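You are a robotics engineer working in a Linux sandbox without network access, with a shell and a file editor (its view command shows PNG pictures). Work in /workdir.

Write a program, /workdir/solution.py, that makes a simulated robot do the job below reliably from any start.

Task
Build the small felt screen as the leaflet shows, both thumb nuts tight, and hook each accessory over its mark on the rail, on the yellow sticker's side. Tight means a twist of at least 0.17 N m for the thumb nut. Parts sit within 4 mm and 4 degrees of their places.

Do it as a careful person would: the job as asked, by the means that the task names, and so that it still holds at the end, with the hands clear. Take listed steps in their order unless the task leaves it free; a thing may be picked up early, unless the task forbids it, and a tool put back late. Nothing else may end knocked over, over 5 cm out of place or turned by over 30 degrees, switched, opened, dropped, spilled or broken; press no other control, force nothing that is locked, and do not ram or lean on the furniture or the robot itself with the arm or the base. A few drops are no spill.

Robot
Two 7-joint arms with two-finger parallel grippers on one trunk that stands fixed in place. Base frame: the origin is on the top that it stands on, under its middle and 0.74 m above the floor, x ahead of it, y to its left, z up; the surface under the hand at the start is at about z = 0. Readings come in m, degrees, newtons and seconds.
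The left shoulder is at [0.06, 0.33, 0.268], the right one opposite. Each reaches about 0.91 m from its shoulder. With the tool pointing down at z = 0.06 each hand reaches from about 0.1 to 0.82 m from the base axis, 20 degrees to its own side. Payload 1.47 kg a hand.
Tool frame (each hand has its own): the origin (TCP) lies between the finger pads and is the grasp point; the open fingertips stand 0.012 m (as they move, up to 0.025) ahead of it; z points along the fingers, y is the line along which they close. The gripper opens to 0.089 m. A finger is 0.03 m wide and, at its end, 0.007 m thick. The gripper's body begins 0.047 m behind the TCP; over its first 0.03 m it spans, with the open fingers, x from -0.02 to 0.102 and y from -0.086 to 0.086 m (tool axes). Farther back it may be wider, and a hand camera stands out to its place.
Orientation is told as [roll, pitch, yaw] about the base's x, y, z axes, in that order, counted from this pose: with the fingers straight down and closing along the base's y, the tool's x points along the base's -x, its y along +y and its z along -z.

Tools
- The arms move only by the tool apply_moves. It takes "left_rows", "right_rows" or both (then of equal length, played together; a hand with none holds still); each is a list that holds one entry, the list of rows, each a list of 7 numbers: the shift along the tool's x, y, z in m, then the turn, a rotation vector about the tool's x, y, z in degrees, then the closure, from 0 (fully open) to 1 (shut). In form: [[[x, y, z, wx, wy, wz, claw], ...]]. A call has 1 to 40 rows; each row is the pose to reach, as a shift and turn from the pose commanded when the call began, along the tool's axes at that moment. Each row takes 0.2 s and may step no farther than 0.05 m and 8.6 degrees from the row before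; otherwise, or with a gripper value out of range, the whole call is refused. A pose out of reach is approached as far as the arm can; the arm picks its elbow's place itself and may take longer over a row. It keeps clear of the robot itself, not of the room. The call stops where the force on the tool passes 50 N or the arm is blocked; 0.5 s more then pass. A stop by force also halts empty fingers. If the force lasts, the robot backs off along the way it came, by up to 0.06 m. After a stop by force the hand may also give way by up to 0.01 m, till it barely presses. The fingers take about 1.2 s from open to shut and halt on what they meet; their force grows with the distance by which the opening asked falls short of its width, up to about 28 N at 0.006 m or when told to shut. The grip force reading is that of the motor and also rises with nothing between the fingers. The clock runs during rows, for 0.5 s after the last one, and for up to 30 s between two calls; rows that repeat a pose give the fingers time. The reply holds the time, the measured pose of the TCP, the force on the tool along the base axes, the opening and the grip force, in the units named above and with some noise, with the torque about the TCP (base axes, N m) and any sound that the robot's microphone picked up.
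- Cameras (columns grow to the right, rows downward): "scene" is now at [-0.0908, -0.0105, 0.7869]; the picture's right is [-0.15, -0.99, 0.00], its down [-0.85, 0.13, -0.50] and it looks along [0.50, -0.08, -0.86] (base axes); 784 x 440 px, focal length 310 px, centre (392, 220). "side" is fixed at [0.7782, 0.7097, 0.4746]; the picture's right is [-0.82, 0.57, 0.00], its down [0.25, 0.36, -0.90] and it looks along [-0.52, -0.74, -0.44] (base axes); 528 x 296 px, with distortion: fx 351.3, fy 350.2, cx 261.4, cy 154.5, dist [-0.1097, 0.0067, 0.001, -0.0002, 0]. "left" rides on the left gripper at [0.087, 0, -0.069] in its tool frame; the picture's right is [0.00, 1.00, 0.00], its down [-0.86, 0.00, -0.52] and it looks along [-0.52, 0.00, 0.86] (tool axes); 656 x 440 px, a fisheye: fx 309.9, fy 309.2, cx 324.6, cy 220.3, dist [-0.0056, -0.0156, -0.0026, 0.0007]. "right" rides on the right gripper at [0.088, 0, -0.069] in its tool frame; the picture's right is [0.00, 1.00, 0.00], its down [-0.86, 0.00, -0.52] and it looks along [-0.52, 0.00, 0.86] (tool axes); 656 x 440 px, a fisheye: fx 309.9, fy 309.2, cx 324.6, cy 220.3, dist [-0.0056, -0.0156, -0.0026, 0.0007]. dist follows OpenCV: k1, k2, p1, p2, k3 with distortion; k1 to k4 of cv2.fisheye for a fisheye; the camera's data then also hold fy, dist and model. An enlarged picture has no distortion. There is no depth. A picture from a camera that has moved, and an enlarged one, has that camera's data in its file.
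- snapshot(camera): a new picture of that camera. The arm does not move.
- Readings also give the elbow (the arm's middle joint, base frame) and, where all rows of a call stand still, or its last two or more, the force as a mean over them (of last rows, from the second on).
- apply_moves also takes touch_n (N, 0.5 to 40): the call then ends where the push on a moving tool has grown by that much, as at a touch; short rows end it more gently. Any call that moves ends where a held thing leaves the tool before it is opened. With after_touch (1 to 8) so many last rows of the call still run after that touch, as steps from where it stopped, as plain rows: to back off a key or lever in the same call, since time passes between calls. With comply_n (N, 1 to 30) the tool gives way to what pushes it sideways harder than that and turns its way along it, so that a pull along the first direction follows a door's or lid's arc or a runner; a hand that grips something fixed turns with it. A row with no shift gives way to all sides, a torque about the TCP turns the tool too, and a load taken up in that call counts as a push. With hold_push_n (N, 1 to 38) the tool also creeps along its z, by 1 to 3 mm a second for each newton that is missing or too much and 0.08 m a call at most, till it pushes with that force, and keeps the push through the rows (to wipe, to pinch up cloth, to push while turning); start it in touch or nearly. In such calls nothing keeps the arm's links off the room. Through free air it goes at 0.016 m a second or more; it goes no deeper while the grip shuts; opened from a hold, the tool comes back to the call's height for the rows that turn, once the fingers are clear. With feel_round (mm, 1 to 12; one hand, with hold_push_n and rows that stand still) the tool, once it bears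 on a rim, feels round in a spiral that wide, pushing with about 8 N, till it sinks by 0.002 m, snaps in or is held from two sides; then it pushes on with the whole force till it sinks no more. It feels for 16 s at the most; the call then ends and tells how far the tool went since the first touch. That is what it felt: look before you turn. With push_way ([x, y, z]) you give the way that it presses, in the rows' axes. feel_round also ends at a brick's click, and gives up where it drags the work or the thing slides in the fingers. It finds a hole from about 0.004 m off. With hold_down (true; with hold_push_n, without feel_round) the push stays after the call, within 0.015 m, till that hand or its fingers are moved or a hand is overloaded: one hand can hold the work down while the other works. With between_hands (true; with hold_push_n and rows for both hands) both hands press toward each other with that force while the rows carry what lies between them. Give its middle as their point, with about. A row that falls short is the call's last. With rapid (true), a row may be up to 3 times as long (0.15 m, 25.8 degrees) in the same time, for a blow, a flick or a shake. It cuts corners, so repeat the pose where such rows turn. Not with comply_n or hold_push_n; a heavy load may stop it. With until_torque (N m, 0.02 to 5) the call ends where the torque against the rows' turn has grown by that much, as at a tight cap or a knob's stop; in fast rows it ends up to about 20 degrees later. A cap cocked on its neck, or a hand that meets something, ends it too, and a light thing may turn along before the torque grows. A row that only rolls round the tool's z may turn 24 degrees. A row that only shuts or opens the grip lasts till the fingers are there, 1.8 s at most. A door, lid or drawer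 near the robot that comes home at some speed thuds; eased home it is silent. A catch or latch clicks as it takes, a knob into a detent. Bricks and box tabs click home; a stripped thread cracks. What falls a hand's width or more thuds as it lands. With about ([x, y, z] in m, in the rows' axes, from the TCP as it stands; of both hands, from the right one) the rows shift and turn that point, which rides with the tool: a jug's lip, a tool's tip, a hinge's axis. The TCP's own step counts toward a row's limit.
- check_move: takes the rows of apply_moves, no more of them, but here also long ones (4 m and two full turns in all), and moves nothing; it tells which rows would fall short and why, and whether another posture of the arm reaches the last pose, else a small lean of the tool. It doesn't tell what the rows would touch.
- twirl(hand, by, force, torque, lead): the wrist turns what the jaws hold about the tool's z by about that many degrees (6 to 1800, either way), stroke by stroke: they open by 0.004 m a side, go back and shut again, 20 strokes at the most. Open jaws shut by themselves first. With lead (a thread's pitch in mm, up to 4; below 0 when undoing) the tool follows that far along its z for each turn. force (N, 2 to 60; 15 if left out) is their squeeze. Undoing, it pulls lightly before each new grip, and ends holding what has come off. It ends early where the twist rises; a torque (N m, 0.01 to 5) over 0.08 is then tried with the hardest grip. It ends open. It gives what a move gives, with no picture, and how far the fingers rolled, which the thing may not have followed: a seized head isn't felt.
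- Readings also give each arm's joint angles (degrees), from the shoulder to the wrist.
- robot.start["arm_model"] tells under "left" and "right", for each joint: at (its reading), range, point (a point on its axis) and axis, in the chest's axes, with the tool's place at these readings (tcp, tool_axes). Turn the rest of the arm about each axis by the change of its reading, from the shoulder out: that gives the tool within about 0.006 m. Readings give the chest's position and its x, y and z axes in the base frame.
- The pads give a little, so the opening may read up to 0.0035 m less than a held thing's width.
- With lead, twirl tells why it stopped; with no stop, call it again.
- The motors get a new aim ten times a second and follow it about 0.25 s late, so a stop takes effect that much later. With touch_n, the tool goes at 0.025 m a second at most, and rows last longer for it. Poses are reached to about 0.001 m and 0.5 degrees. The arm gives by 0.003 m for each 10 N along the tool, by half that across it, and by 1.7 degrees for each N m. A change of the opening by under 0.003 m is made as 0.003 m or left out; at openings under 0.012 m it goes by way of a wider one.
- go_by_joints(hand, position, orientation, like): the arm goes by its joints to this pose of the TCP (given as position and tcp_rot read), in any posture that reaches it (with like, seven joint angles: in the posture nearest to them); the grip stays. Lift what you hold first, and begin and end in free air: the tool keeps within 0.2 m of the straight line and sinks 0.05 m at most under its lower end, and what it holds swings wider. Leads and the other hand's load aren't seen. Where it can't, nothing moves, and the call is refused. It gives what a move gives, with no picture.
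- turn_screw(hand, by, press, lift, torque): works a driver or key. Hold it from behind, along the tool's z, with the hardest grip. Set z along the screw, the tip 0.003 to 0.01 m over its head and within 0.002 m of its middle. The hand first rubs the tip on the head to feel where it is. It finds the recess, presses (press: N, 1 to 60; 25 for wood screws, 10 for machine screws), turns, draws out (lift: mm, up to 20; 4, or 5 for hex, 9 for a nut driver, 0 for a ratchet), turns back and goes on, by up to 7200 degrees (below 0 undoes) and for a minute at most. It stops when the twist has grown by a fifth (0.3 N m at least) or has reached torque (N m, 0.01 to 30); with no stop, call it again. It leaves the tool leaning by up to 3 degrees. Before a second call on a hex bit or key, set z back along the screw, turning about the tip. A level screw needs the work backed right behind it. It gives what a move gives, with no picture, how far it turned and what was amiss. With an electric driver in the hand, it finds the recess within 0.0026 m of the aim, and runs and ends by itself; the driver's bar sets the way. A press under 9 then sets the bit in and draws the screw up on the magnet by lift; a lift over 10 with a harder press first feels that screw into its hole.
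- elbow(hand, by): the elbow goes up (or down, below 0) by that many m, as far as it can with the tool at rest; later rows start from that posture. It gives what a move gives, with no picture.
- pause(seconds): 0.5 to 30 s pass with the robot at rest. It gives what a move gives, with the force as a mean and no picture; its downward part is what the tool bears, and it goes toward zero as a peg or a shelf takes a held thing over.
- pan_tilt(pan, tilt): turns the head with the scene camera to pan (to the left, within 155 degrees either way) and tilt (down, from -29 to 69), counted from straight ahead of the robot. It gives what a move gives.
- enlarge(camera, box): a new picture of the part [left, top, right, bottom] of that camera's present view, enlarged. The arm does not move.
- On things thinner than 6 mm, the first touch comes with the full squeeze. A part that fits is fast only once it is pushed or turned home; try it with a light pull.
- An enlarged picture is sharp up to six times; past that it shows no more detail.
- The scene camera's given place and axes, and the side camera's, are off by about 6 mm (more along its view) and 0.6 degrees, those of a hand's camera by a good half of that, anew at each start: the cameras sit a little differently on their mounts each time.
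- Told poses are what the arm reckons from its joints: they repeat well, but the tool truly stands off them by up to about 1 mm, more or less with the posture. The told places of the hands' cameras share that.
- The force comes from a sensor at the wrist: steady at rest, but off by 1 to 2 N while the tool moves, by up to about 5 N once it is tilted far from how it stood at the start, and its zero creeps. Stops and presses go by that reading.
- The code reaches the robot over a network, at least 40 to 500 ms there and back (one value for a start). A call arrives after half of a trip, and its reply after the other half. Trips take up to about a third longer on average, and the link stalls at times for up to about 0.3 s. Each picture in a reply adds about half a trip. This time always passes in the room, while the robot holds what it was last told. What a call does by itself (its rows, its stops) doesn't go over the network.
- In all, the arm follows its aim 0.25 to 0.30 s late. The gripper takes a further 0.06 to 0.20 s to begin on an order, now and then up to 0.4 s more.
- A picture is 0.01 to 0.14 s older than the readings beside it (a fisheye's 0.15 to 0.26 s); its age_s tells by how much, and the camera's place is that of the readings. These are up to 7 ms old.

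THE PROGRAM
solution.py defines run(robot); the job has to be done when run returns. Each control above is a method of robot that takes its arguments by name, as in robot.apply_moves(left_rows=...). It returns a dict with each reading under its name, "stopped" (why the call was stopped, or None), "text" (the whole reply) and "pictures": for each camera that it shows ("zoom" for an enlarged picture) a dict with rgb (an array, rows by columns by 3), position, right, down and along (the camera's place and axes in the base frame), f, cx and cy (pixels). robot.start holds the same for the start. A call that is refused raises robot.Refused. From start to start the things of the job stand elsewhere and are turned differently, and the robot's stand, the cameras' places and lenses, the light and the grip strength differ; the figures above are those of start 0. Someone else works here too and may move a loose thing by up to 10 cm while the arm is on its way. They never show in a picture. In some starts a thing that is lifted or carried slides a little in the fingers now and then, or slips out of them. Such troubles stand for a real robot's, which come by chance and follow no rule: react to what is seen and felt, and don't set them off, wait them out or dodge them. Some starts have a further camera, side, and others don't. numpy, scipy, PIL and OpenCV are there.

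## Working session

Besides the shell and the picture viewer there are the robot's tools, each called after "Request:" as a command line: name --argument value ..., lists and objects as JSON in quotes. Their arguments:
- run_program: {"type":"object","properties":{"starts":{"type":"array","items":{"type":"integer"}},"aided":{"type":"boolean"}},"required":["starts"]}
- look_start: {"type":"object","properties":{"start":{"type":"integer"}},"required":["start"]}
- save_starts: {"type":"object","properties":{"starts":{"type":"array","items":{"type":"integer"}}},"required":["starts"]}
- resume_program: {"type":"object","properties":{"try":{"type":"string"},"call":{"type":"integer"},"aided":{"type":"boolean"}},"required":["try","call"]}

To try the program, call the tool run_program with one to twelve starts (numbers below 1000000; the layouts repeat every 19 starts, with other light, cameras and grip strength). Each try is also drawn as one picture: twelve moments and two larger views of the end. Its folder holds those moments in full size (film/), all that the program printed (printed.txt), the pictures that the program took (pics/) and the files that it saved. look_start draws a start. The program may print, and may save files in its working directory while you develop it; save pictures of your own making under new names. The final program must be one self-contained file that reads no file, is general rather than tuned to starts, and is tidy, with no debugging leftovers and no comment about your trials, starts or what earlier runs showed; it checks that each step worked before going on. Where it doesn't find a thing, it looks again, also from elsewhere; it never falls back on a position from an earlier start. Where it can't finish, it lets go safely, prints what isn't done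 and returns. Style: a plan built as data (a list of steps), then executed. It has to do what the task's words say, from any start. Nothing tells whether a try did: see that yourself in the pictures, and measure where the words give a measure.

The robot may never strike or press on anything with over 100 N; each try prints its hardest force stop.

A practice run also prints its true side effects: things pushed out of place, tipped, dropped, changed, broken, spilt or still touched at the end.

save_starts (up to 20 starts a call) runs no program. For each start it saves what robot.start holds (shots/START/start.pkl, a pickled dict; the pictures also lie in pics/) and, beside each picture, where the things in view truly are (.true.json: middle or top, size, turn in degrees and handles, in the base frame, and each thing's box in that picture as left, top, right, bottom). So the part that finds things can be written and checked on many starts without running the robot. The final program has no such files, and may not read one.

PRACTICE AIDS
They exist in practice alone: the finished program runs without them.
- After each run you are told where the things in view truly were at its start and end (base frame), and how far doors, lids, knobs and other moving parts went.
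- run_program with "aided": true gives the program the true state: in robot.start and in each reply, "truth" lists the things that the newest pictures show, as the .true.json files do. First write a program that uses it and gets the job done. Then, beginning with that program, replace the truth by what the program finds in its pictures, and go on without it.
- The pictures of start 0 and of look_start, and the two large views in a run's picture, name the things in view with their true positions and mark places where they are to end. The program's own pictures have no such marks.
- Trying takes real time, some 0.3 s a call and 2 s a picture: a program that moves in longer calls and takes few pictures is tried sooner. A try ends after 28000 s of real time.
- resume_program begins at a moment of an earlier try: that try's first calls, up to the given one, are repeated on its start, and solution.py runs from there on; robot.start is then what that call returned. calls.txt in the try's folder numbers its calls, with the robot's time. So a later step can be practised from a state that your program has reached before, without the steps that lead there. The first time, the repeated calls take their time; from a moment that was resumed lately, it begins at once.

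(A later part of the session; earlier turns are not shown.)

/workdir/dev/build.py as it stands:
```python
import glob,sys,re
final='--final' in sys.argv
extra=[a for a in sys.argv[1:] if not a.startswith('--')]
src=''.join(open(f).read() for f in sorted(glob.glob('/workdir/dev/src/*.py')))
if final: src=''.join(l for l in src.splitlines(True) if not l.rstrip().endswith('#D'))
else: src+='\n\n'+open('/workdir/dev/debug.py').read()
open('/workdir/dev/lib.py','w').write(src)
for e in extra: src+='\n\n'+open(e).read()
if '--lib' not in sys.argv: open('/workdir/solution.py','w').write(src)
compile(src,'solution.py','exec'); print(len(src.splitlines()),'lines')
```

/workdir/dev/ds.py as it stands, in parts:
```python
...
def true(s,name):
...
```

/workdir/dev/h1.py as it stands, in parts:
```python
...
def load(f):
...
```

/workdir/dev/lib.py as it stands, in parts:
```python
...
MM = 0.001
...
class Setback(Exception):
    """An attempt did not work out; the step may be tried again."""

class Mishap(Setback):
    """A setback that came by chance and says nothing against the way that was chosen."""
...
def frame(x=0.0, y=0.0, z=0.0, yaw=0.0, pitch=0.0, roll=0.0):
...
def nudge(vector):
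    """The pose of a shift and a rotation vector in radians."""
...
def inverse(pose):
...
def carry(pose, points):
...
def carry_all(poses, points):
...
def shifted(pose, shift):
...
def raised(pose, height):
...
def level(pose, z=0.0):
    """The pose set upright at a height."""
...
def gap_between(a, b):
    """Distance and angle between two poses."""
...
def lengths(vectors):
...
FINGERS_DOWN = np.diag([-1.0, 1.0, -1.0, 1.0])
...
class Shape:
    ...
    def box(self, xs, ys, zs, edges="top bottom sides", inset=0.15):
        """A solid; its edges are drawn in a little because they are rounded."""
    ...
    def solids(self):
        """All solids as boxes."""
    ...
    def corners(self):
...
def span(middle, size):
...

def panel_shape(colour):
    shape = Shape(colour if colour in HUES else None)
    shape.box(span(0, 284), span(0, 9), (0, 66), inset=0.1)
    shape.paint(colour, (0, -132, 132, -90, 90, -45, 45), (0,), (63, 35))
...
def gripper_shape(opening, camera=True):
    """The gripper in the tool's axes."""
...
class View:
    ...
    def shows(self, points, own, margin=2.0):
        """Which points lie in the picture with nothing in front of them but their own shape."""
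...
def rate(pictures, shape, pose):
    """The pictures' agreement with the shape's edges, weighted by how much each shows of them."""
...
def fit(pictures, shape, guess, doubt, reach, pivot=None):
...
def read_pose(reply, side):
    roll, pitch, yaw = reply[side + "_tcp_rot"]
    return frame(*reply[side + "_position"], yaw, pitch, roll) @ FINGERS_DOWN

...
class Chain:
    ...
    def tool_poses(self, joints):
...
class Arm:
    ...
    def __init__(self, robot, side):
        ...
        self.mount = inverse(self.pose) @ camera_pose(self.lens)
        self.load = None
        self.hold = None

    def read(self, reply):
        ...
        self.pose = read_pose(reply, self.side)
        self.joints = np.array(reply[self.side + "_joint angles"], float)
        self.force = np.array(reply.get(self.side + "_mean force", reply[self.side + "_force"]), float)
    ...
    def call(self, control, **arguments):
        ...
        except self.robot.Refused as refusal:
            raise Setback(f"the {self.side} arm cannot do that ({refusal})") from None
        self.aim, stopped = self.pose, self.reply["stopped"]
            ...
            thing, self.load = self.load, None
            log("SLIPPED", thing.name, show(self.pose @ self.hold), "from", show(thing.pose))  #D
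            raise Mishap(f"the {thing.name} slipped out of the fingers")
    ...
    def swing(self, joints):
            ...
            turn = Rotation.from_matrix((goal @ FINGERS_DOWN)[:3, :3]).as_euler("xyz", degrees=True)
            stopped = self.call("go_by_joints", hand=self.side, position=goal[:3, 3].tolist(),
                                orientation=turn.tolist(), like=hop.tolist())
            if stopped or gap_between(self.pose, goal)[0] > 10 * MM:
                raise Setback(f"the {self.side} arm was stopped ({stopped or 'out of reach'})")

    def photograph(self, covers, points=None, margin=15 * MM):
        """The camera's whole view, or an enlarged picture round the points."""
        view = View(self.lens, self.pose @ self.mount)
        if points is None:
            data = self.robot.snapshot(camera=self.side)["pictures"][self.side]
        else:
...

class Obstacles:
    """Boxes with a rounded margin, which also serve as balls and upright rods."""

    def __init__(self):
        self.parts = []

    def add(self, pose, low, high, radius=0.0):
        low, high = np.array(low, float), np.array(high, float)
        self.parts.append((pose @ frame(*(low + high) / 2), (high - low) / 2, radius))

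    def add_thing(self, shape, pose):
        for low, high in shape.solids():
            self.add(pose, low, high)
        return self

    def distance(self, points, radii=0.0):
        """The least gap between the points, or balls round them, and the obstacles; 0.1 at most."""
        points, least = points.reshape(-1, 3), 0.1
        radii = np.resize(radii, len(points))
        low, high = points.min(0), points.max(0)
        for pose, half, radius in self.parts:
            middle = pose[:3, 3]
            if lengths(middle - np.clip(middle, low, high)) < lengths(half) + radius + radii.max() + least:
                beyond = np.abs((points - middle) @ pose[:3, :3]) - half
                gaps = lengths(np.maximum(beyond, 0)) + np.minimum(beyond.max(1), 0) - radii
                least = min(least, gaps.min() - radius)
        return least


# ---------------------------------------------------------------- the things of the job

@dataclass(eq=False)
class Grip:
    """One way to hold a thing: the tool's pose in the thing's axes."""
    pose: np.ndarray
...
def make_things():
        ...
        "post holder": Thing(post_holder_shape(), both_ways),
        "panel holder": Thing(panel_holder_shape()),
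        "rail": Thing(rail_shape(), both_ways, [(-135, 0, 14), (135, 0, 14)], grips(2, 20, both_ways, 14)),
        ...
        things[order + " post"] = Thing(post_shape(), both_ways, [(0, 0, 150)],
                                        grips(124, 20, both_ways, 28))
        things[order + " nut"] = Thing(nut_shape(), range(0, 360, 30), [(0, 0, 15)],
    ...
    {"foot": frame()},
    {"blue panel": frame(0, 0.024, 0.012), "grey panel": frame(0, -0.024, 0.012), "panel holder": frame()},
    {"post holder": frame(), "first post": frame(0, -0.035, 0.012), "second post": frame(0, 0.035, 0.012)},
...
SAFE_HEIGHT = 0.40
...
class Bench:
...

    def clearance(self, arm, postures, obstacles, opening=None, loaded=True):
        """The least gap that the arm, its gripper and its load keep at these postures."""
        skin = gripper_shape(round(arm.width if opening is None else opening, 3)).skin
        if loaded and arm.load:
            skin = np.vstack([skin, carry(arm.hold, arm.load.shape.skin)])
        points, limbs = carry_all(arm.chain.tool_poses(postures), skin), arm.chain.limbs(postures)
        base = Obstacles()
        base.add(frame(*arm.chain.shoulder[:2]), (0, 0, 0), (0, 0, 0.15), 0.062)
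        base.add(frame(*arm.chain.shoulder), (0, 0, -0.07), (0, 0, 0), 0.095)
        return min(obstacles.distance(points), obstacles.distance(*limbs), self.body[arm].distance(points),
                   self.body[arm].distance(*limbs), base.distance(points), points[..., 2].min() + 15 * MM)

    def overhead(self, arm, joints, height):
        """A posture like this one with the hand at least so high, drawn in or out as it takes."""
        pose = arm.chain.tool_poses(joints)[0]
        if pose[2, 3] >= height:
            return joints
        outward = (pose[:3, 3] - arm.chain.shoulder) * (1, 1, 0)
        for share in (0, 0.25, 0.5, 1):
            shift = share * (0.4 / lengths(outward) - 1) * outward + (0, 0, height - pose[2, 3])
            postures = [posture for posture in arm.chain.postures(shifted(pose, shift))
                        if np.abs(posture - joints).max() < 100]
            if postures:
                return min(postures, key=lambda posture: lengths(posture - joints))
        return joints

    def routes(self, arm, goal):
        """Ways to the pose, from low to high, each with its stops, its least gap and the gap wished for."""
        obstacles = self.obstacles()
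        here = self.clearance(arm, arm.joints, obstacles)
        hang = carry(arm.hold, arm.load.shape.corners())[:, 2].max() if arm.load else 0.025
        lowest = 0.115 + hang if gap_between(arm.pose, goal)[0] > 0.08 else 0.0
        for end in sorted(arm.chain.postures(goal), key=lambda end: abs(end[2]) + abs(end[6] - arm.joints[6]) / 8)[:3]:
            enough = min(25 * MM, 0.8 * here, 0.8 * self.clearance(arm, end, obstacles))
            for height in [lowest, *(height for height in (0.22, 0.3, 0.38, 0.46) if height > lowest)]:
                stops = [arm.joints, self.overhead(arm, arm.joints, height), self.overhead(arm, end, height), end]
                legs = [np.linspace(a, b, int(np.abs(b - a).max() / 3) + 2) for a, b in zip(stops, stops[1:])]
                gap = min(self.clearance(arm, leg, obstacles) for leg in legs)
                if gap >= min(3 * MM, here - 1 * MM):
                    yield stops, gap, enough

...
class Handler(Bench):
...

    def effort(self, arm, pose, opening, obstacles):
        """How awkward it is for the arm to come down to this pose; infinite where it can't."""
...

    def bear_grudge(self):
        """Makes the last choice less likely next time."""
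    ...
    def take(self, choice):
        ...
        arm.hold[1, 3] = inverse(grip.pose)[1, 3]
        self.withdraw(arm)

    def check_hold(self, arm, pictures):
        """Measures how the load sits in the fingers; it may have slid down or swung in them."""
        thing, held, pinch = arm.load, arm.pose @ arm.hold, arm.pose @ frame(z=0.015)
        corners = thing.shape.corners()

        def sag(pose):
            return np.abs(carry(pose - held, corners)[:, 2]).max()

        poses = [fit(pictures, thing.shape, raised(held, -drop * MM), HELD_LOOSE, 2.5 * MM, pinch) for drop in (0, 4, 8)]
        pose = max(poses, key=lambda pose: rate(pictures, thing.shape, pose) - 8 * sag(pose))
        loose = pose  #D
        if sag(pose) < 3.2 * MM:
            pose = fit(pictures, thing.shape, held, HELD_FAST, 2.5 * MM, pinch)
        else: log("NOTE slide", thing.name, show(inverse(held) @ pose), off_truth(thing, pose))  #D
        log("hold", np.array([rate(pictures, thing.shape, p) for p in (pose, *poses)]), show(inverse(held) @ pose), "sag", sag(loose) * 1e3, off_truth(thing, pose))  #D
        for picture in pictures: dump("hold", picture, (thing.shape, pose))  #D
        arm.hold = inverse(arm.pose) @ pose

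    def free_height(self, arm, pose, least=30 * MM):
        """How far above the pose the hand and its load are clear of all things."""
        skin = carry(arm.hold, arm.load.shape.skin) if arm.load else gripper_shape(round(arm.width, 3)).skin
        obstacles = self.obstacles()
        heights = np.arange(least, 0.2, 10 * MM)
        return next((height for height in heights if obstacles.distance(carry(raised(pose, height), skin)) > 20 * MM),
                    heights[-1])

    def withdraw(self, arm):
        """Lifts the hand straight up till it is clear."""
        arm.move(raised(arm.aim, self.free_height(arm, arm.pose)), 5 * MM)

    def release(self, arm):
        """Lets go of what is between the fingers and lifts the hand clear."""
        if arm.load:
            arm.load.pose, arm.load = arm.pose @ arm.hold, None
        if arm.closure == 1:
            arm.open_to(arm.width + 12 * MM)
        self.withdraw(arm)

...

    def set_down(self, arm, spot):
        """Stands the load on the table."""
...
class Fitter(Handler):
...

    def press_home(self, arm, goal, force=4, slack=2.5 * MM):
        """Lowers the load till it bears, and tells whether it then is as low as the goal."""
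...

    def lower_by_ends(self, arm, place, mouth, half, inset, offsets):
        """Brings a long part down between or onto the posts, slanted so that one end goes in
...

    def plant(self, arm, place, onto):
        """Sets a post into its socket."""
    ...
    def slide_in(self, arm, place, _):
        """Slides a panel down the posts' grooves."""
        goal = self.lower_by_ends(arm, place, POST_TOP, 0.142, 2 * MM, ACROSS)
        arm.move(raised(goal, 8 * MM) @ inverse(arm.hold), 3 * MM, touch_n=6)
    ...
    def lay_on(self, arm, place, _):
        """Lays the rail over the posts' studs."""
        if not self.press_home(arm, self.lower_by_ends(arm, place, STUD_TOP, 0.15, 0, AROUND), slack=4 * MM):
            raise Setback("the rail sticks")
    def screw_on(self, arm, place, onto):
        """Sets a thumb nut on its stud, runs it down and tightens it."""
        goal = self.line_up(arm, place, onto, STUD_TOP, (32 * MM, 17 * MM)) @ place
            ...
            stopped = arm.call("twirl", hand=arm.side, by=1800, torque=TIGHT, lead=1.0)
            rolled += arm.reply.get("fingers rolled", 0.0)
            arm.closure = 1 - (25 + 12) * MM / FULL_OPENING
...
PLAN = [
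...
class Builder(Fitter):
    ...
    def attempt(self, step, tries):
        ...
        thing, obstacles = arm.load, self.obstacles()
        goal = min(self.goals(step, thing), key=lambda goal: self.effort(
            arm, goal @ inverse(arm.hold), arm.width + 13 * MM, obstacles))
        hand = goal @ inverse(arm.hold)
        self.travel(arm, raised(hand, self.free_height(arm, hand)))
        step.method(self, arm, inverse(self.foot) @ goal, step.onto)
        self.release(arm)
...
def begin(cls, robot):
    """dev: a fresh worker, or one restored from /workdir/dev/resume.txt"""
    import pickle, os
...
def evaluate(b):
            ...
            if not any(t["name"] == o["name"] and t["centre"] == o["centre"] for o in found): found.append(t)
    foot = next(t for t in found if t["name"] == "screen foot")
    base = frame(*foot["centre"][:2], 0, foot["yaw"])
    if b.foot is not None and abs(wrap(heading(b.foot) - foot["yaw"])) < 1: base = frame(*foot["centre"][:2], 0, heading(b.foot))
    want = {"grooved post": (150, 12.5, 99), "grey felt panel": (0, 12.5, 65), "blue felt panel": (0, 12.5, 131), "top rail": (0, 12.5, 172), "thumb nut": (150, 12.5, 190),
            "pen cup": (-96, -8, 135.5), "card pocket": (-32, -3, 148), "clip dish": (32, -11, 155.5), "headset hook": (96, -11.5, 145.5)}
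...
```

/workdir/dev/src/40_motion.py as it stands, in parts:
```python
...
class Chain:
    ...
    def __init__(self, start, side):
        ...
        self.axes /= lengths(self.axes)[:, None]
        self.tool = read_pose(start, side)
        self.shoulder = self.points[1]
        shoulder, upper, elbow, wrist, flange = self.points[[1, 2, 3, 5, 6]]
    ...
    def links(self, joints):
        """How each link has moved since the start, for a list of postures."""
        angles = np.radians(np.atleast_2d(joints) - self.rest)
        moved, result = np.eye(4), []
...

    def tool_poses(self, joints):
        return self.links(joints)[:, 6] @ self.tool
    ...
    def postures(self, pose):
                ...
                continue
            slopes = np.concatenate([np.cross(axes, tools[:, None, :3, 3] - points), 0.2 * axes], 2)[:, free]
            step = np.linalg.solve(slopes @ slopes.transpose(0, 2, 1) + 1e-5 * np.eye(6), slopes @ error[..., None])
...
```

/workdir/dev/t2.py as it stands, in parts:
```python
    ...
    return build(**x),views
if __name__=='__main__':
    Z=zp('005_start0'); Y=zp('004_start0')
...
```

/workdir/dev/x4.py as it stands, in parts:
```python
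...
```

```bash
cd /workdir && python3 - <<'E'
def sub(p,old,new):
    s=open(p).read(); assert s.count(old)==1,(p,old,s.count(old)); open(p,'w').write(s.replace(old,new))
def between(p,a,b,new):
    s=open(p).read(); i=s.index(a); j=s.index(b,i); open(p,'w').write(s[:i]+new+s[j:])
sub('dev/src/20_shapes.py','def panel_shape(colour):','def panel_shape(colour, thickness=9):')
sub('dev/src/20_shapes.py','shape.box(span(0, 284), span(0, 9), (0, 66), inset=0.1)','shape.box(span(0, 284), span(0, thickness), (0, 66), inset=0.1)')
between('dev/src/40_motion.py','            stopped = self.call("go_by_joints"','    def photograph','''            try:
                stopped = self.call("go_by_joints", hand=self.side, position=goal[:3, 3].tolist(),
                                    orientation=turn.tolist(), like=hop.tolist())
            except Refusal:
                log("NOTE hop refused", self.side, show(goal))  #D
                stopped = self.move(goal, touch_n=10)
            if stopped or gap_between(self.pose, goal)[0] > 10 * MM:
                raise Setback(f"the {self.side} arm was stopped ({stopped or 'out of reach'})")

''')
sub('dev/src/40_motion.py','raise Setback(f"the {self.side} arm cannot do that','raise Refusal(f"the {self.side} arm cannot do that')
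sub('dev/src/10_geometry.py','class Mishap(Setback):','class Refusal(Setback):\n    """The robot did not accept a call, and nothing moved."""\n\n\nclass Mishap(Setback):')
p='dev/src/60_hands.py'
between(p,'    def effort(','    def bear_grudge','''    def effort(self, arm, pose, opening, obstacles, rise=0.05):
        """How awkward it is for the arm to come down to this pose; infinite where it can't."""
        stops = []
        for height in np.linspace(0, rise, int(rise / 0.1) + 2):
            postures = arm.chain.postures(raised(pose, height))
            if not len(postures):
                return np.inf
            stops.append(min(postures, key=lambda posture: lengths(posture - stops[-1])) if stops else postures[0])
        way = np.vstack([np.linspace(a, b, 4) for a, b in zip(stops, stops[1:])])
        gap = self.clearance(arm, way, obstacles, opening, loaded=False)
        if gap < 1 * MM or np.abs(np.diff(stops, axis=0)).max() > 60:
            return np.inf
        swivel, bend, roll = np.abs(way[:, 2]).max(), way[:, 3], np.abs(way[:, 6]).max()
        return (max(0, 14 - gap / MM) / 3 + swivel / 60 + max(0, bend.max() - 163) / 8 + max(0, 80 - bend.min()) / 25
                + max(0, roll - 145) / 30)

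    def choose(self, thing, pose, goals, fitting, extra=()):
        """The easiest way to take the thing from the pose to one of the goals."""
        obstacles, own = self.obstacles([thing], extra), Obstacles().add_thing(thing.shape, frame())
        rise = self.free_height(carry(goals[0], thing.shape.skin), obstacles) + 20 * MM if goals else 0
        best = Choice()
        for grip, arm in itertools.product(thing.grips, self.arms):
            cost = grip.cost + self.grudges[thing, arm] + self.grudges[thing, arm, grip]
            if cost >= best.cost or (fitting and not grip.for_fitting) or (pose @ grip.pose)[2, 2] > -0.55:
                continue
            if own.distance(carry(grip.pose, gripper_shape(grip.opening).skin)) < 1 * MM:
                continue
            cost += self.effort(arm, pose @ grip.pose, grip.opening, obstacles)
            for goal in goals:
                if cost < best.cost:
                    total = cost + self.effort(arm, goal @ grip.pose, grip.opening, obstacles, rise)
                    best = min(best, Choice(total, thing, arm, grip, goal), key=lambda choice: choice.cost)
        return best

''')
between(p,'    def check_hold(','    def release(','''    def check_hold(self, arm, pictures):
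        """Measures how the load sits in the fingers; it may have slid down or swung in them.

        A panel is squashed by the grip and seen edge on, so only its sideways place shows.
        """
        thing, held, pinch = arm.load, arm.pose @ arm.hold, arm.pose @ frame(z=0.015)

        def sag(pose):
            return np.abs(carry(pose - held, thing.shape.corners())[:, 2]).max()

        if "panel" in thing.name:
            shape, pose = panel_shape("plain", arm.width / MM), held
            shape.members = thing.shape.members
        else:
            shape = thing.shape
            poses = [fit(pictures, shape, raised(held, -drop * MM), HELD_LOOSE, 2.5 * MM, pinch) for drop in (0, 4, 8)]
            pose = max(poses, key=lambda pose: rate(pictures, shape, pose) - 8 * sag(pose))
        loose = pose  #D
        if sag(pose) < 3.2 * MM:
            pose = fit(pictures, shape, held, HELD_FAST, 2.5 * MM, pinch)
        else: log("NOTE slide", thing.name, show(inverse(held) @ pose), off_truth(thing, pose))  #D
        log("hold", rate(pictures, shape, pose), show(inverse(held) @ pose), "sag", sag(loose) * 1e3, off_truth(thing, pose).lower() if "panel" in thing.name else off_truth(thing, pose))  #D
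        for picture in pictures: dump("hold", picture, (shape, pose))  #D
        arm.hold = inverse(arm.pose) @ pose

    @staticmethod
    def free_height(points, obstacles):
        """How far the points have to rise to be clear of the obstacles."""
        heights = np.arange(30 * MM, 0.2, 10 * MM)
        return next((height for height in heights if obstacles.distance(points + (0, 0, height)) > 20 * MM), 0.2)

    def withdraw(self, arm):
        """Lifts the hand straight up till it is clear, or its load is."""
        skin = carry(arm.hold, arm.load.shape.skin) if arm.load else gripper_shape(round(arm.width, 3)).skin
        arm.move(raised(arm.aim, self.free_height(carry(arm.pose, skin), self.obstacles())), 5 * MM)

''')
p='dev/src/70_job.py'
between(p,'    def lower_by_ends(','    def plant(','''    def look_past(self, arm, place, mouth):
        """Holds a long part beside the posts, so that it doesn't hide them, and measures there."""
        ahead = np.sign((place @ inverse(arm.hold))[0, 0])
        for along, across in itertools.product((0.08, 0.03, -0.02), np.array([0.05, -0.05]) * np.sign(self.foot[0, 1])):
            hand = self.foot @ frame(ahead * along, across, STUD_TOP + 25 * MM) @ level(place) @ inverse(arm.hold)
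            if any(gap > 8 * MM for _, gap, _ in self.routes(arm, hand)):
                self.travel(arm, hand)
                return self.measure(arm, "post", [on_screen(side * 150, mouth / MM) for side in (ahead, -ahead)])
        raise Setback(f"the {arm.side} hand's camera cannot see the posts")

    def level_on(self, arm, perch):
        """Presses a long part lightly onto the posts, which levels it and tells how high it hangs."""
        arm.reach(raised(perch, 38 * MM) @ inverse(arm.hold), 8 * MM)
        arm.move(raised(perch, 16 * MM) @ inverse(arm.hold), 3 * MM, touch_n=4)
        touched = arm.move(raised(perch, -5 * MM) @ inverse(arm.hold), 1 * MM, rest=0, touch_n=5)
        held = arm.pose @ arm.hold
        log("NOTE " * int(abs(held[2, 3] - perch[2, 3]) > 2 * MM) + "perch", show(inverse(perch) @ held), arm.force, bool(touched))  #D
        if not touched:
            raise Setback(f"the {arm.load.name} does not bear on the posts")
        arm.hold = inverse(arm.pose) @ level(held, perch[2, 3])
        arm.rise(9 * MM, 3 * MM)

    def lower_by_ends(self, arm, place, mouth, perch, half, inset, offsets):
        """Brings a long part down between or onto the posts, slanted so that one end goes in
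        before the other. Shifted by perch, it would bear on both. Gives its pose when it is home."""
        site = self.look_past(arm, place, mouth)
        entry = site @ level(place, mouth)
        self.level_on(arm, entry @ perch)
        near = np.sign(inverse(arm.hold)[0, 0])
        end = np.array([near * half, 0, 0])
        slant = frame(*end) @ frame(pitch=near * 1.8) @ frame(*-end)
        self.peck(arm, entry @ frame(-near * inset) @ slant, end, offsets)
        second = entry @ frame(0.6 * near * inset) @ slant
        shift = self.peck(arm, raised(second, entry[2, 3] - carry(second, -end)[2]), -end, offsets)
        arm.reach(raised(shifted(entry, shift / 2), -9 * MM) @ inverse(arm.hold), 1 * MM, touch_n=5)
        return site @ place

''')
sub(p,'self.lower_by_ends(arm, place, POST_TOP, 0.142, 2 * MM, ACROSS)','self.lower_by_ends(arm, place, POST_TOP, frame(y=7 * MM), 0.142, 2 * MM, ACROSS)')
sub(p,'''        if not self.press_home(arm, self.lower_by_ends(arm, place, STUD_TOP, 0.15, 0, AROUND), slack=4 * MM):''','''        goal = self.lower_by_ends(arm, place, STUD_TOP, frame(10 * MM), 0.15, 0, AROUND)
        if not self.press_home(arm, goal, slack=4 * MM):''')
sub(p,'''        goal = min(self.goals(step, thing), key=lambda goal: self.effort(
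            arm, goal @ inverse(arm.hold), arm.width + 13 * MM, obstacles))
        hand = goal @ inverse(arm.hold)
        self.travel(arm, raised(hand, self.free_height(arm, hand)))
''','''        rise = self.free_height(carry(self.foot @ step.place, thing.shape.skin), obstacles)
        goal = min(self.goals(step, thing), key=lambda goal: self.effort(
            arm, goal @ inverse(arm.hold), arm.width + 13 * MM, obstacles, rise + 20 * MM))
        self.travel(arm, raised(goal @ inverse(arm.hold), rise))
''')
E
cat > dev/mock.py <<'E'
"""kinematic mock: plans the whole job on the true poses, no vision"""
import sys,pickle,json,glob,time,os; sys.path.insert(0,'/workdir/dev')
import lib
from lib import *
LOG=[]
def mlog(*a,level=1): LOG.append(' '.join(str(np.round(x,3).tolist() if isinstance(x,(np.ndarray,float)) else x) for x in a))
lib.log=mlog; lib.dump=lambda *a:None; lib.print=lambda *a:None
lib.fit=lambda pictures,shape,guess,*a,**k:guess
lib.rate=lambda *a:1.0
class Fake:
    class Refused(Exception): pass
    def __init__(s,start):
        s.start=start; s.ch={k:Chain(start,k) for k in('left','right')}
        s.j={k:np.array(start[k+'_joint angles'],float) for k in s.ch}; s.w={k:.0888 for k in s.ch}; s.n=0; s.b=None; s.path=0
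    def reply(s,stopped=None):
        s.n+=1; r={'stopped':stopped,'fingers rolled':2100}
        for k in s.ch:
            p=s.ch[k].tool_poses(s.j[k])[0]
            r.update({k+'_position':p[:3,3],k+'_tcp_rot':Rotation.from_matrix((p@FINGERS_DOWN)[:3,:3]).as_euler('xyz',degrees=True),k+'_joint angles':s.j[k],k+'_force':[0,0,0],k+'_torque':[0,0,0],k+'_width':s.w[k]})
        return r
    def track(s,k,pose):
        c=s.ch[k]; j=s.j[k].copy()
        for _ in range(4):
            links=c.links(j)[0]; tool=links[6]@c.tool
            ax=np.einsum('jab,jb->ja',links[:,:3,:3],c.axes); pt=np.einsum('jab,jb->ja',links[:,:3,:3],c.points)+links[:,:3,3]
            e=np.r_[pose[:3,3]-tool[:3,3],.2*Rotation.from_matrix(pose[:3,:3]@tool[:3,:3].T).as_rotvec()]
            J=np.c_[np.cross(ax,tool[:3,3]-pt),.2*ax].T
            j=np.clip(j+np.degrees(J.T@np.linalg.solve(J@J.T+1e-6*np.eye(6),e)),c.limits[:,0],c.limits[:,1])
        s.j[k]=j
    def apply_moves(s,**kw):
        k='left' if 'left_rows' in kw else 'right'; rows=kw[k+'_rows'][0]; p0=s.ch[k].tool_poses(s.j[k])[0]
        caller=sys._getframe(4).f_code.co_name
        touch=caller in('level_on','press_home','set_down') and kw.get('touch_n') and sys._getframe(3).f_locals.get('rest')==0
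        arm=next(a for a in s.b.arms if a.side==k)
        for r in rows[::3]+rows[-1:]: s.track(k,arm.aim@nudge(np.r_[r[:3],np.radians(r[3:6])]))
        if touch: s.track(k,raised(s.ch[k].tool_poses(s.j[k])[0],4*MM))
        s.w[k]=(s.w[k] if arm.load else s.b.choice.grip.width) if rows[-1][6]==1 else (1-rows[-1][6])*.0888
        return s.reply('touch' if touch else None)
    def go_by_joints(s,hand,like,**k): s.j[hand]=np.array(like); return s.reply()
    def twirl(s,hand,**k): s.w[hand]=.036; return s.reply('rose to the torque')
Arm.photograph=lambda *a,**k:None
class Dry(Builder):
    def best_match(s,pictures,shape,guess,*a,**k): return 1.0,guess
def layout(n):
    start=pickle.load(open('/workdir/shots/%d/start.pkl'%n,'rb')); T=[]
    for f in glob.glob('/workdir/shots/%d/pics/*.true.json'%n):
        for t in json.load(open(f))['things']:
            if not any(t['name']==o['name'] and t['centre']==o['centre'] for o in T): T.append(t)
    r=Fake(start); b=r.b=Dry(r)
    foot=next(t for t in T if t['name']=='screen foot')
    for t in sorted(T,key=lambda t:lengths(np.array(t['centre'][:2])-(.4,0))):
        name={'screen foot':'foot','grooved post':'post','grey felt panel':'grey panel','blue felt panel':'blue panel','top rail':'rail','thumb nut':'nut'}.get(t['name'],t['name'])
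        th=next((x for x in b.things.values() if x.name.endswith(name) and x.pose is None),None)
        if th is None: continue
        c=th.shape.corners(); mid=(c.min(0)+c.max(0))/2*(1,1,0)
        th.pose=frame(*t['centre'][:2],.012 if name in('post','grey panel','blue panel') else 0,t['yaw']+90*(name=='panel holder'))@frame(*-mid)
    for a in b.arms: a.rise(SAFE_HEIGHT-a.pose[2,3],20*MM)
    return b
def one(n,prepare=None):
    LOG.clear(); t=time.process_time(); b=layout(n); done=0
    miss=[k for k,x in b.things.items() if x.pose is None]
    for k,step in enumerate(PLAN):
        if prepare: prepare(b,k,step)
        if not b.perform(step): break
        done+=1
    takes=[l.split() for l in LOG if l.startswith('TAKE')]
    out='%2d %s %3.0fs %s '%(n,'ok' if done==11 else 'FAIL %d'%done,time.process_time()-t,miss or '')+' '.join('%s%s:%s'%(t[2][:2],t[3][0],t[4][:3]) if t[1]!='rail' else 'ra%s:%s'%(t[2][0],t[3][:3]) for t in takes)
    out+=''.join('\n      '+l[:120] for l in [l for l in LOG if l.startswith('SETBACK')][:3])
    open('/tmp/mock_%d.txt'%n,'w').write('\n'.join(LOG))
    return out
if __name__=='__main__':
    from multiprocessing import Pool
    os.chdir('/tmp')
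    for o in Pool(2).imap(one,[int(x) for x in sys.argv[1:]] or range(19)): print(o,flush=True)
E
python3 dev/build.py dev/x4.py && time OMP_NUM_THREADS=1 timeout 560 python3 dev/mock.py
```

```text
1830 lines
 0 ok  28s  por:3.8 por:0.0 par:0.0 par:0.0 ral:0.5 nur:0.9 nul:1.5 pol:1.3 cul:1.3 hol:1.3 dil:4.3
 1 ok  27s  por:3.6 por:0.7 par:0.1 par:0.0 rar:0.5 nur:0.9 nur:0.9 por:1.3 cur:1.3 hor:1.3 dir:3.7
 2 ok  43s  por:3.6 por:0.2 par:0.0 par:0.0 rar:0.6 nur:0.9 nur:1.4 por:6.5 cur:1.3 hor:3.3 dir:4.8
 3 ok  63s  por:3.7 por:0.0 pal:0.5 par:0.0 par:4.2 ral:0.5 nur:1.4 nul:5.9 nur:0.9 pol:1.3 cul:1.3 hol:1.4 dil:1.3
      SETBACK grey panel at +0 mm along the foot there is no free way for the left hand
      SETBACK grey panel at +0 mm along the foot there is no free way for the left hand
 4 ok  35s  por:3.6 por:1.0 par:0.0 par:0.0 rar:0.5 nul:0.9 nul:0.9 pol:6.0 cur:1.6 hol:1.3 dil:1.7
 5 ok  30s ['post holder'] por:3.6 por:0.3 par:0.0 par:0.0 rar:2.9 nur:0.9 nul:0.9 pol:1.3 cul:1.3 hol:1.5 dir:2.0 dir:1.3
 6 ok  82s  por:3.6 por:1.0 par:0.0 par:0.0 rar:0.5 nul:0.9 nul:0.0 nur:0.9 pol:1.3 cul:2.3 hor:1.3 dir:1.3
 7 ok  32s  por:3.7 por:0.8 par:0.0 par:0.0 ral:0.5 nur:0.9 nul:0.9 por:1.8 cur:1.3 hol:1.3 dir:1.3
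 8 ok  28s ['post holder'] pol:4.0 por:2.0 par:0.0 pal:0.0 rar:0.5 nul:0.9 nul:1.4 por:1.3 cul:1.3 hol:1.3 dil:3.3
 9 ok  91s ['post holder'] por:3.4 por:1.0 par:0.0 par:0.0 rar:0.5 nur:0.9 nul:2.6 nur:1.2 pol:2.4 cul:1.3 hor:1.3 dil:7.2
10 FAIL 1  88s  por:3.9
      SETBACK post at +150 mm along the foot the post is out of reach
      SETBACK post at +150 mm along the foot the post is out of reach
      SETBACK post at +150 mm along the foot the post is out of reach
11 ok 114s  por:3.6 por:0.3 par:0.0 par:0.0 rar:0.5 nur:1.6 nur:2.0 por:1.3 cul:4.5 hol:1.3 dil:1.3
      SETBACK nut at +150 mm along the foot there is no free way for the right hand
12 ok 109s  por:3.4 por:0.9 par:0.0 pal:0.0 rar:0.5 nul:0.9 nul:7.4 nur:0.9 pol:1.9 cul:2.1 hol:2.3 dil:2.3
13 ok  40s  por:3.7 por:0.0 par:0.3 par:4.2 rar:0.5 nul:0.9 nur:1.2 por:1.3 cul:1.3 hol:3.3 dil:5.3
real	9m20.022s
user	0m0.219s
sys	0m0.037s
```

```bash
cd /workdir && cat > dev/m1.py <<'E'
from mock import *
def why(b,arm,postures,opening=None,but=()):
    skin=gripper_shape(round(opening or arm.width,3)).skin
    if arm.load and not opening: skin=np.vstack([skin,carry(arm.hold,arm.load.shape.skin)])
    pts,limbs=carry_all(arm.chain.tool_poses(postures),skin),arm.chain.limbs(postures)
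    out={}
    for t in b.standing(but):
        o=Obstacles().add_thing(t.shape,t.pose); out[t.name]=o.distance(pts); out[t.name+'/L']=o.distance(*limbs)
    for k,part in enumerate(b.body[arm].parts):
        o=Obstacles(); o.parts=[part]; out['body%d'%k]=o.distance(pts); out['body%d/L'%k]=o.distance(*limbs)
    out['all']=b.clearance(arm,postures,b.obstacles(but),opening,not opening)
    return [(k,int(v*1e3)) for k,v in sorted(out.items(),key=lambda x:x[1])[:3]]
orig=Bench.travel
def travel(s,arm,goal):
    try: orig(s,arm,goal)
    except Setback:
        print('FAIL',arm.side,show(goal),arm.joints.round(),'load',arm.load and arm.load.name)
        for end in arm.chain.postures(goal):
            print(' end',end.round(),why(s,arm,end))
            for h in (.22,.3,.38):
                stops=[arm.joints,s.overhead(arm,arm.joints,h),s.overhead(arm,end,h),end]
                print('   ',h,[why(s,arm,np.linspace(a,b,20))[:2] for a,b in zip(stops,stops[1:])])
        raise SystemExit
Bench.travel=travel
if __name__=='__main__': print(one(int(sys.argv[1])))
E
cd dev; (timeout 250 python3 m1.py 3 | cut -c1-230 | head -9) & (timeout 250 python3 m1.py 11 | cut -c1-230| head -9 > /tmp/o11); wait; cat /tmp/o11; python3 list2.py | sed -n '11p'
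```

```text
FAIL left (292.5 -33.9 275.0 | -180.00 0.00 -94.00) [69. 47. -0. 67. -0. 66. 68.] load grey panel
 end [ 57.  -9.   0. 119.  -0.  70. -37.] [('second post', 25), ('all', 25), ('first post', 25)]
    0.22 [[('body3', -31), ('all', -31)], [('body3', -31), ('all', -31)], [('second post', 25), ('all', 25)]]
    0.3 [[('body3', -30), ('all', -30)], [('body3', -15), ('all', -15)], [('second post', 25), ('all', 25)]]
    0.38 [[('body3', -31), ('all', -31)], [('body3', -6), ('all', -6)], [('second post', 25), ('all', 25)]]
 end [ 84. -10. -25. 119.  -4.  70. -33.] [('second post', 25), ('all', 25), ('first post', 25)]
    0.22 [[('body3', -31), ('all', -31)], [('body3', -31), ('all', -31)], [('second post', 25), ('all', 25)]]
    0.3 [[('body3', -30), ('all', -30)], [('body3', -15), ('all', -15)], [('second post', 25), ('all', 25)]]
    0.38 [[('body3', -31), ('all', -31)], [('body3', -6), ('all', -6)], [('second post', 25), ('all', 25)]]
FAIL right (225.5 32.6 75.7 | -180.00 -28.00 -30.00) [  76.   16.    0.  127.   40.   47. -126.] load second nut
 end [ 77.   8.   0. 136. -35.  51. 134.] [('body0/L', 25), ('all', 25), ('body1', 46)]
    0.22 [[('body3', 2), ('all', 2)], [('body3', -7), ('all', -7)], [('body0/L', 13), ('all', 13)]]
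    0.3 [[('body9', -15), ('all', -15)], [('body8', -25), ('all', -25)], [('body10/L', 2), ('all', 2)]]
    0.38 [[('body10', -44), ('all', -44)], [('body9', -49), ('all', -49)], [('body10/L', -5), ('all', -5)]]
 end [102.   9. -25. 136. -31.  49. 131.] [('body0/L', 16), ('all', 16), ('body1', 46)]
    0.22 [[('body3', 2), ('all', 2)], [('body3', -6), ('all', -6)], [('body0/L', 16), ('all', 16)]]
    0.3 [[('body9', -15), ('all', -15)], [('body8', -25), ('all', -25)], [('body10/L', 0), ('all', 0)]]
    0.38 [[('body10', -44), ('all', -44)], [('body9', -50), ('all', -50)], [('body10/L', -14), ('all', -14)]]Traceback (most recent call last):
  File "/workdir/dev/list2.py", line 7, in <module>
    st=pickle.load(open(f'shots/{s}/start.pkl','rb'))
                   ~~~~^^^^^^^^^^^^^^^^^^^^^^^^^^^^^
FileNotFoundError: [Errno 2] No such file or directory: 'shots/0/start.pkl'
```

```bash
cd /workdir && python3 - <<'E'
def sub(p,old,new):
    s=open(p).read(); assert s.count(old)==1,(p,old,s.count(old)); open(p,'w').write(s.replace(old,new))
def between(p,a,b,new):
    s=open(p).read(); i=s.index(a); j=s.index(b,i); open(p,'w').write(s[:i]+new+s[j:])
p='dev/src/40_motion.py'
between(p,'        angles = np.radians(np.atleast_2d(joints) - self.rest)','    def tool_poses','''        angles = np.radians(np.atleast_2d(joints) - self.rest)[..., None, None]
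        moved = np.eye(4) + np.sin(angles) * self.twists + (1 - np.cos(angles)) * (self.twists @ self.twists)
        for joint in range(1, 7):
            moved[:, joint] = moved[:, joint - 1] @ moved[:, joint]
        return moved

''')
sub(p,'''        self.tool = read_pose(start, side)
''','''        self.twists = np.zeros((7, 4, 4))
        self.twists[:, :3, :3] = np.cross(np.eye(3), self.axes[:, None])
        self.twists[:, :3, 3] = np.cross(self.points, self.axes)
        self.tool = read_pose(start, side)
''')
sub(p,'''            slopes = np.concatenate([np.cross(axes''','''            if lengths(error).max() < 0.02 * MM:
                break
            slopes = np.concatenate([np.cross(axes''')
E
python3 dev/build.py dev/x4.py; python3 dev/list2.py | sed -n '11,12p'; cd dev; OMP_NUM_THREADS=1 python3 -c "
import cProfile,pstats,mock,os
os.chdir('/tmp')
cProfile.run('print(mock.one(6))','/tmp/prof'); pstats.Stats('/tmp/prof').sort_stats('cumtime').print_stats(22)" | grep -v "^$" | cut -c1-130 | tail -26
```

```text
1831 lines
10 True blue(0.40,-0.28,0) pock(0.18,0.16,110) dish(0.45,0.20,-55) grey(0.40,-0.33,0) post(0.18,-0.39,-115) post(0.25,-0.42,-115) hook(0.46,0.06,-13) leaf(0.66,0.00,-89) cup(0.32,0.19,147) foot(0.18,-0.07,-77) nut(0.21,0.40,-89) nut(0.47,-0.07,-25) rail(0.38,-0.04,-96)
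11 True blue(0.48,-0.29,22) pock(0.34,0.22,137) dish(0.52,0.29,-123) grey(0.50,-0.34,22) post(0.23,-0.45,-56) post(0.28,-0.41,-56) hook(0.23,-0.10,-123) leaf(0.66,0.01,-89) cup(0.21,0.35,-88) foot(0.37,-0.04,-91) nut(0.09,0.13,-158) nut(0.33,0.30,-59) rail(0.50,0.05,81)
         41805766 function calls (41768304 primitive calls) in 99.791 seconds
   Ordered by: cumulative time
   List reduced from 438 to 22 due to restriction <22>
   ncalls  tottime  percall  cumtime  percall filename:lineno(function)
        1    0.000    0.000   99.791   99.791 {built-in method builtins.exec}
        1    0.000    0.000   99.791   99.791 <string>:1(<module>)
        1    0.001    0.001   99.791   99.791 /workdir/dev/mock.py:59(one)
       11    0.001    0.000   99.680    9.062 /workdir/dev/lib.py:1688(perform)
       11    0.001    0.000   99.680    9.062 /workdir/dev/lib.py:1666(attempt)
       11    0.000    0.000   87.690    7.972 /workdir/dev/lib.py:1626(fetch)
     2960    0.196    0.000   76.610    0.026 /workdir/dev/lib.py:1228(effort)
       23    0.068    0.003   76.272    3.316 /workdir/dev/lib.py:1244(choose)
        1    0.000    0.000   63.241   63.241 /workdir/dev/lib.py:1642(detour)
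    18273   10.444    0.001   61.718    0.003 /workdir/dev/lib.py:861(distance)
        9    0.000    0.000   59.867    6.652 /workdir/dev/lib.py:1647(<genexpr>)
     3282    0.184    0.000   59.854    0.018 /workdir/dev/lib.py:1013(clearance)
     6037    8.705    0.001   32.466    0.005 /workdir/dev/lib.py:707(postures)
145245/107801    0.125    0.000   31.865    0.000 {built-in method builtins.min}
  3086437   31.582    0.000   31.582    0.000 {method 'reduce' of 'numpy.ufunc' objects}
   974387    0.618    0.000   20.541    0.000 {method 'max' of 'numpy.ndarray' objects}
  1592070    1.622    0.000   19.420    0.000 /workdir/dev/lib.py:91(lengths)
       61    0.005    0.000   16.469    0.270 /workdir/dev/lib.py:1054(travel)
      139    0.006    0.000   16.225    0.117 /workdir/dev/lib.py:1039(routes)
       26    0.001    0.000   16.215    0.624 /workdir/dev/lib.py:1631(<genexpr>)
```

```bash
cd /workdir && cat > dev/ed.py <<'E'
import glob
def F(k): return glob.glob('/workdir/dev/src/%s*'%k)[0] if '/' not in k else k
def sub(p,old,new):
    p=F(p); s=open(p).read(); assert s.count(old)==1,(p,old,s.count(old)); open(p,'w').write(s.replace(old,new))
def between(p,a,b,new):
    p=F(p); s=open(p).read(); i=s.index(a); j=s.index(b,i) if b else len(s); open(p,'w').write(s[:i]+new+s[j:])
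E
cd dev; python3 - <<'E'
from ed import *
between('40','class Obstacles:',None,'''class Obstacles:
    """Boxes with a rounded margin, which also serve as balls and upright rods."""

    def __init__(self):
        self.poses, self.halves, self.radii = np.zeros((0, 4, 4)), np.zeros((0, 3)), np.zeros(0)

    def add(self, pose, low, high, radius=0.0):
        low, high = np.array(low, float), np.array(high, float)
        self.poses = np.vstack([self.poses, [shifted(pose, pose[:3, :3] @ (low + high) / 2)]])
        self.halves = np.vstack([self.halves, (high - low) / 2])
        self.radii = np.r_[self.radii, radius]

    def add_thing(self, shape, pose):
        for low, high in shape.solids():
            self.add(pose, low, high)
        return self

    def distance(self, points, radii=0.0):
        """The least gap between the points, or balls round them, and the obstacles; 0.1 at most."""
        points, least = points.reshape(-1, 3).T.copy(), 0.1
        radii = np.tile(radii, points.shape[1] // np.size(radii))
        middles = self.poses[:, :3, 3]
        bounds = lengths(middles - np.clip(middles, points.min(1), points.max(1))) - lengths(self.halves) - self.radii
        for index in np.argsort(bounds):
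            if bounds[index] - radii.max() > least:
                break
            local = self.poses[index, :3, :3].T @ (points - middles[index, :, None])
            beyond = np.abs(local) - self.halves[index, :, None]
            gaps = np.sqrt((np.maximum(beyond, 0) ** 2).sum(0)) + np.minimum(beyond.max(0), 0) - radii
            least = min(least, gaps.min() - self.radii[index])
        return least


''')
between('50','    def clearance(','    def travel(','''    def clearance(self, arm, postures, obstacles, opening=None, loaded=True):
        """The least gap that the arm, its gripper and its load keep at these postures."""
        tools, limbs = arm.chain.tool_poses(postures), arm.chain.limbs(postures)
        hand = carry_all(tools, gripper_shape(round(arm.width if opening is None else opening, 3)).skin)
        lowest = hand[..., 2].min()
        gaps = [obstacles.distance(hand), obstacles.distance(*limbs), self.body[arm].distance(hand),
                self.body[arm].distance(*limbs), arm.base.distance(hand), 10 * lowest, lowest + 15 * MM]
        if loaded and arm.load:
            load = carry_all(tools @ arm.hold, arm.load.shape.skin)
            gaps += [obstacles.distance(load), self.body[arm].distance(load) + 10 * MM, arm.base.distance(load),
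                     load[..., 2].min() + 15 * MM]
        return min(gaps)

    def overhead(self, arm, joints, height, pull):
        """A posture like this one with the hand at least so high, and drawn toward the roomy middle
        of its range by the share pull, or by more if it takes that."""
        pose = arm.chain.tool_poses(joints)[0]
        if pose[2, 3] >= height and not pull:
            return joints
        inward = (0.44, 0.6 * arm.chain.shoulder[1]) - pose[:2, 3]
        for share in np.linspace(pull, 1, 5):
            postures = arm.chain.postures(shifted(pose, [*share * inward, max(0, height - pose[2, 3])]))
            postures = [posture for posture in postures if np.abs(posture - joints).max() < 100]
            if postures:
                return min(postures, key=lambda posture: lengths(posture - joints))
        return joints

    def routes(self, arm, goal):
        """Ways to the pose, from direct to roundabout, each with its stops, its least gap and
        the gap wished for."""
        obstacles = self.obstacles()
        here = self.clearance(arm, arm.joints, obstacles)
        hang = carry(arm.hold, arm.load.shape.corners())[:, 2].max() if arm.load else 0.025
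        lowest = 0.115 + hang if gap_between(arm.pose, goal)[0] > 0.08 else 0.0
        heights = [lowest, *(height for height in (0.22, 0.3, 0.38, 0.46) if height > lowest)]
        ends = sorted(arm.chain.postures(goal), key=lambda end: abs(end[2]) + abs(end[6] - arm.joints[6]) / 8)
        for pulls, end in itertools.product(((0, 0), (0.4, 0), (0, 0.4), (0.4, 0.4), (0.9, 0.9)), ends[:2]):
            enough = min(25 * MM, 0.8 * here, 0.8 * self.clearance(arm, end, obstacles))
            for height in heights:
                stops = [arm.joints, self.overhead(arm, arm.joints, height, pulls[0]),
                         self.overhead(arm, end, height, pulls[1]), end]
                legs = [np.linspace(a, b, int(np.abs(b - a).max() / 3) + 2) for a, b in zip(stops, stops[1:])]
                gap = min(self.clearance(arm, leg, obstacles) for leg in legs)
                if gap >= min(3 * MM, here - 1 * MM):
                    yield stops, gap, enough

''')
sub('40','''        self.load = None
        self.hold = None
''','''        self.load = self.hold = None
        self.base = Obstacles()
        self.base.add(frame(*self.chain.shoulder[:2]), (0, 0, 0), (0, 0, 0.15), 0.062)
        self.base.add(frame(*self.chain.shoulder), (0, 0, -0.07), (0, 0, 0), 0.095)
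''')
between('60','        best = Choice()\n        for grip, arm','    def bear_grudge','''        best, efforts = Choice(), {}

        def effort(arm, hand, opening, rise=0.05):
            key = arm, (hand.round(4) + 0.0).tobytes(), opening
            if key not in efforts:
                efforts[key] = self.effort(arm, hand, opening, obstacles, rise)
            return efforts[key]

        for grip, arm in itertools.product(thing.grips, self.arms):
            cost = grip.cost + self.grudges[thing, arm] + self.grudges[thing, arm, grip]
            if cost >= best.cost or (fitting and not grip.for_fitting) or (pose @ grip.pose)[2, 2] > -0.55:
                continue
            if own.distance(carry(grip.pose, gripper_shape(grip.opening).skin)) < 1 * MM:
                continue
            cost += effort(arm, pose @ grip.pose, grip.opening)
            for goal in goals:
                if cost < best.cost:
                    total = cost + effort(arm, goal @ grip.pose, grip.opening, rise)
                    best = min(best, Choice(total, thing, arm, grip, goal), key=lambda choice: choice.cost)
        return best

''')
sub('45','grips(124, 20, both_ways, 28))','grips(124, 20, both_ways, 28) + grips(124, 26, (90, 270), 28))')
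sub('/workdir/dev/m1.py','''    for k,part in enumerate(b.body[arm].parts):
        o=Obstacles(); o.parts=[part];''','''    B=b.body[arm]
    for k in range(len(B.radii)):
        o=Obstacles(); o.poses,o.halves,o.radii=B.poses[k:k+1],B.halves[k:k+1],B.radii[k:k+1];''')
sub('/workdir/dev/m1.py','s.overhead(arm,arm.joints,h),s.overhead(arm,end,h)','s.overhead(arm,arm.joints,h,0),s.overhead(arm,end,h,0)')
E
cd ..; python3 dev/build.py dev/x4.py && time OMP_NUM_THREADS=1 timeout 570 python3 dev/mock.py
```

```text
1849 lines
 0 ok   5s  por:0.0 por:0.0 par:0.0 par:0.0 ral:0.5 nur:0.9 nul:1.5 pol:1.3 cul:1.3 hol:1.3 dil:4.3
 1 ok   8s  por:0.6 por:0.7 par:0.1 par:0.0 rar:0.5 nur:0.9 nur:0.9 por:1.3 cur:1.3 hor:1.3 dir:3.7
 2 ok   8s  por:0.0 por:0.2 par:0.0 par:0.0 rar:0.6 nur:0.9 nur:1.4 por:6.5 cur:1.3 hor:3.3 dir:4.8
 3 ok  11s  por:0.0 por:0.0 pal:0.5 par:4.2 ral:0.5 nur:1.4 nul:5.9 nur:0.9 pol:1.3 cul:1.3 hol:1.4 dil:1.3
 4 ok   8s  por:0.0 por:1.0 par:0.0 par:0.0 ral:0.5 nur:0.9 nul:0.9 pol:6.0 cur:1.6 hol:1.3 dil:1.7
 5 ok   7s ['post holder'] por:0.0 por:0.3 par:0.0 par:0.0 rar:2.9 nur:0.9 nul:0.9 pol:1.3 cul:1.3 hol:1.5 dir:2.0 dil:1.3
 6 ok   9s  por:0.0 por:1.0 par:0.0 par:0.0 rar:0.5 nur:0.9 nul:0.0 nur:0.9 pol:1.3 cul:2.3 hor:1.3 dir:1.3
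 7 ok   6s  por:1.0 por:0.8 par:0.0 par:0.0 rar:0.5 nur:0.9 nul:0.9 por:1.8 cur:1.3 hol:1.3 dir:1.3
 8 ok   5s ['post holder'] por:0.9 por:2.0 par:0.0 pal:0.0 rar:0.5 nul:0.9 nul:1.4 pol:1.3 cul:1.3 hol:1.3 dil:3.3
 9 ok  11s ['post holder'] por:0.0 por:1.0 par:0.0 par:0.0 ral:0.5 nur:0.9 nul:2.6 nur:1.2 pol:2.4 cul:1.3 hor:1.3 dil:7.2
10 ok  10s  por:0.8 por:2.0 par:0.0 par:0.0 rar:0.5 nul:0.9 nul:2.1 nur:0.9 por:4.3 cur:1.3 hor:1.3 dil:1.3
11 ok   9s  por:0.3 por:0.9 par:0.0 par:0.0 rar:0.5 nur:1.6 nur:2.0 nur:0.9 por:1.3 cul:4.5 hol:1.3 dil:1.3
12 ok  10s  por:0.0 por:0.9 par:0.0 pal:0.0 rar:0.5 nul:0.9 nul:7.4 nur:0.9 pol:1.9 cul:2.1 hol:2.3 dil:2.3
13 ok   5s  por:0.0 por:0.0 par:0.3 par:4.2 rar:0.5 nul:0.9 nur:1.2 por:1.3 cul:1.3 hol:3.3 dil:5.3
14 ok  10s  por:0.0 por:0.0 par:0.6 par:0.8 rar:0.5 nur:0.9 nur:2.0 nur:0.9 pol:1.3 cul:4.0 hor:1.3 dil:1.3
15 ok   5s  por:0.0 por:0.0 par:0.2 par:0.0 rar:0.5 nul:2.2 nur:3.0 por:1.3 cul:1.3 hor:1.3 dir:5.7
16 ok   5s  por:0.0 por:0.0 pal:0.1 pal:1.9 ral:0.5 nul:0.9 nul:0.9 por:3.3 cul:1.3 hol:1.9 dil:1.3
17 ok   6s  por:0.0 por:0.1 pal:0.0 pal:1.0 ral:0.5 nul:0.9 nur:3.6 pol:1.3 cul:1.3 hol:1.3 dil:4.4
18 ok   6s ['post holder'] por:0.1 por:0.9 par:0.0 par:1.0 ral:0.5 nur:0.9 nur:0.9 pol:4.0 cul:1.3 hor:1.3 dir:1.3
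real	1m29.401s
user	2m22.296s
sys	0m4.476s
```

```bash
cd /workdir/dev; python3 - <<'E'
from ed import *
sub('40','''log("SLIPPED", thing.name, show(self.pose @ self.hold), "from", show(thing.pose))''','''log("SLIPPED", thing.name, "after", self.reply["t"] - DEBUG["lifted"], "s", show(self.pose @ self.hold), "from", show(thing.pose))''')
sub('60','''        self.withdraw(arm)

    def check_hold''','''        DEBUG["lifted"] = arm.reply.get("t", 0)  #D
        self.withdraw(arm)

    def check_hold''')
sub('60','''else: log("NOTE slide", thing.name,''','''else: log("NOTE slide", thing.name, arm.reply.get("t", 0) - DEBUG["lifted"],''')
E
cd ..; python3 dev/build.py dev/x4.py
```

```text
1850 lines
```

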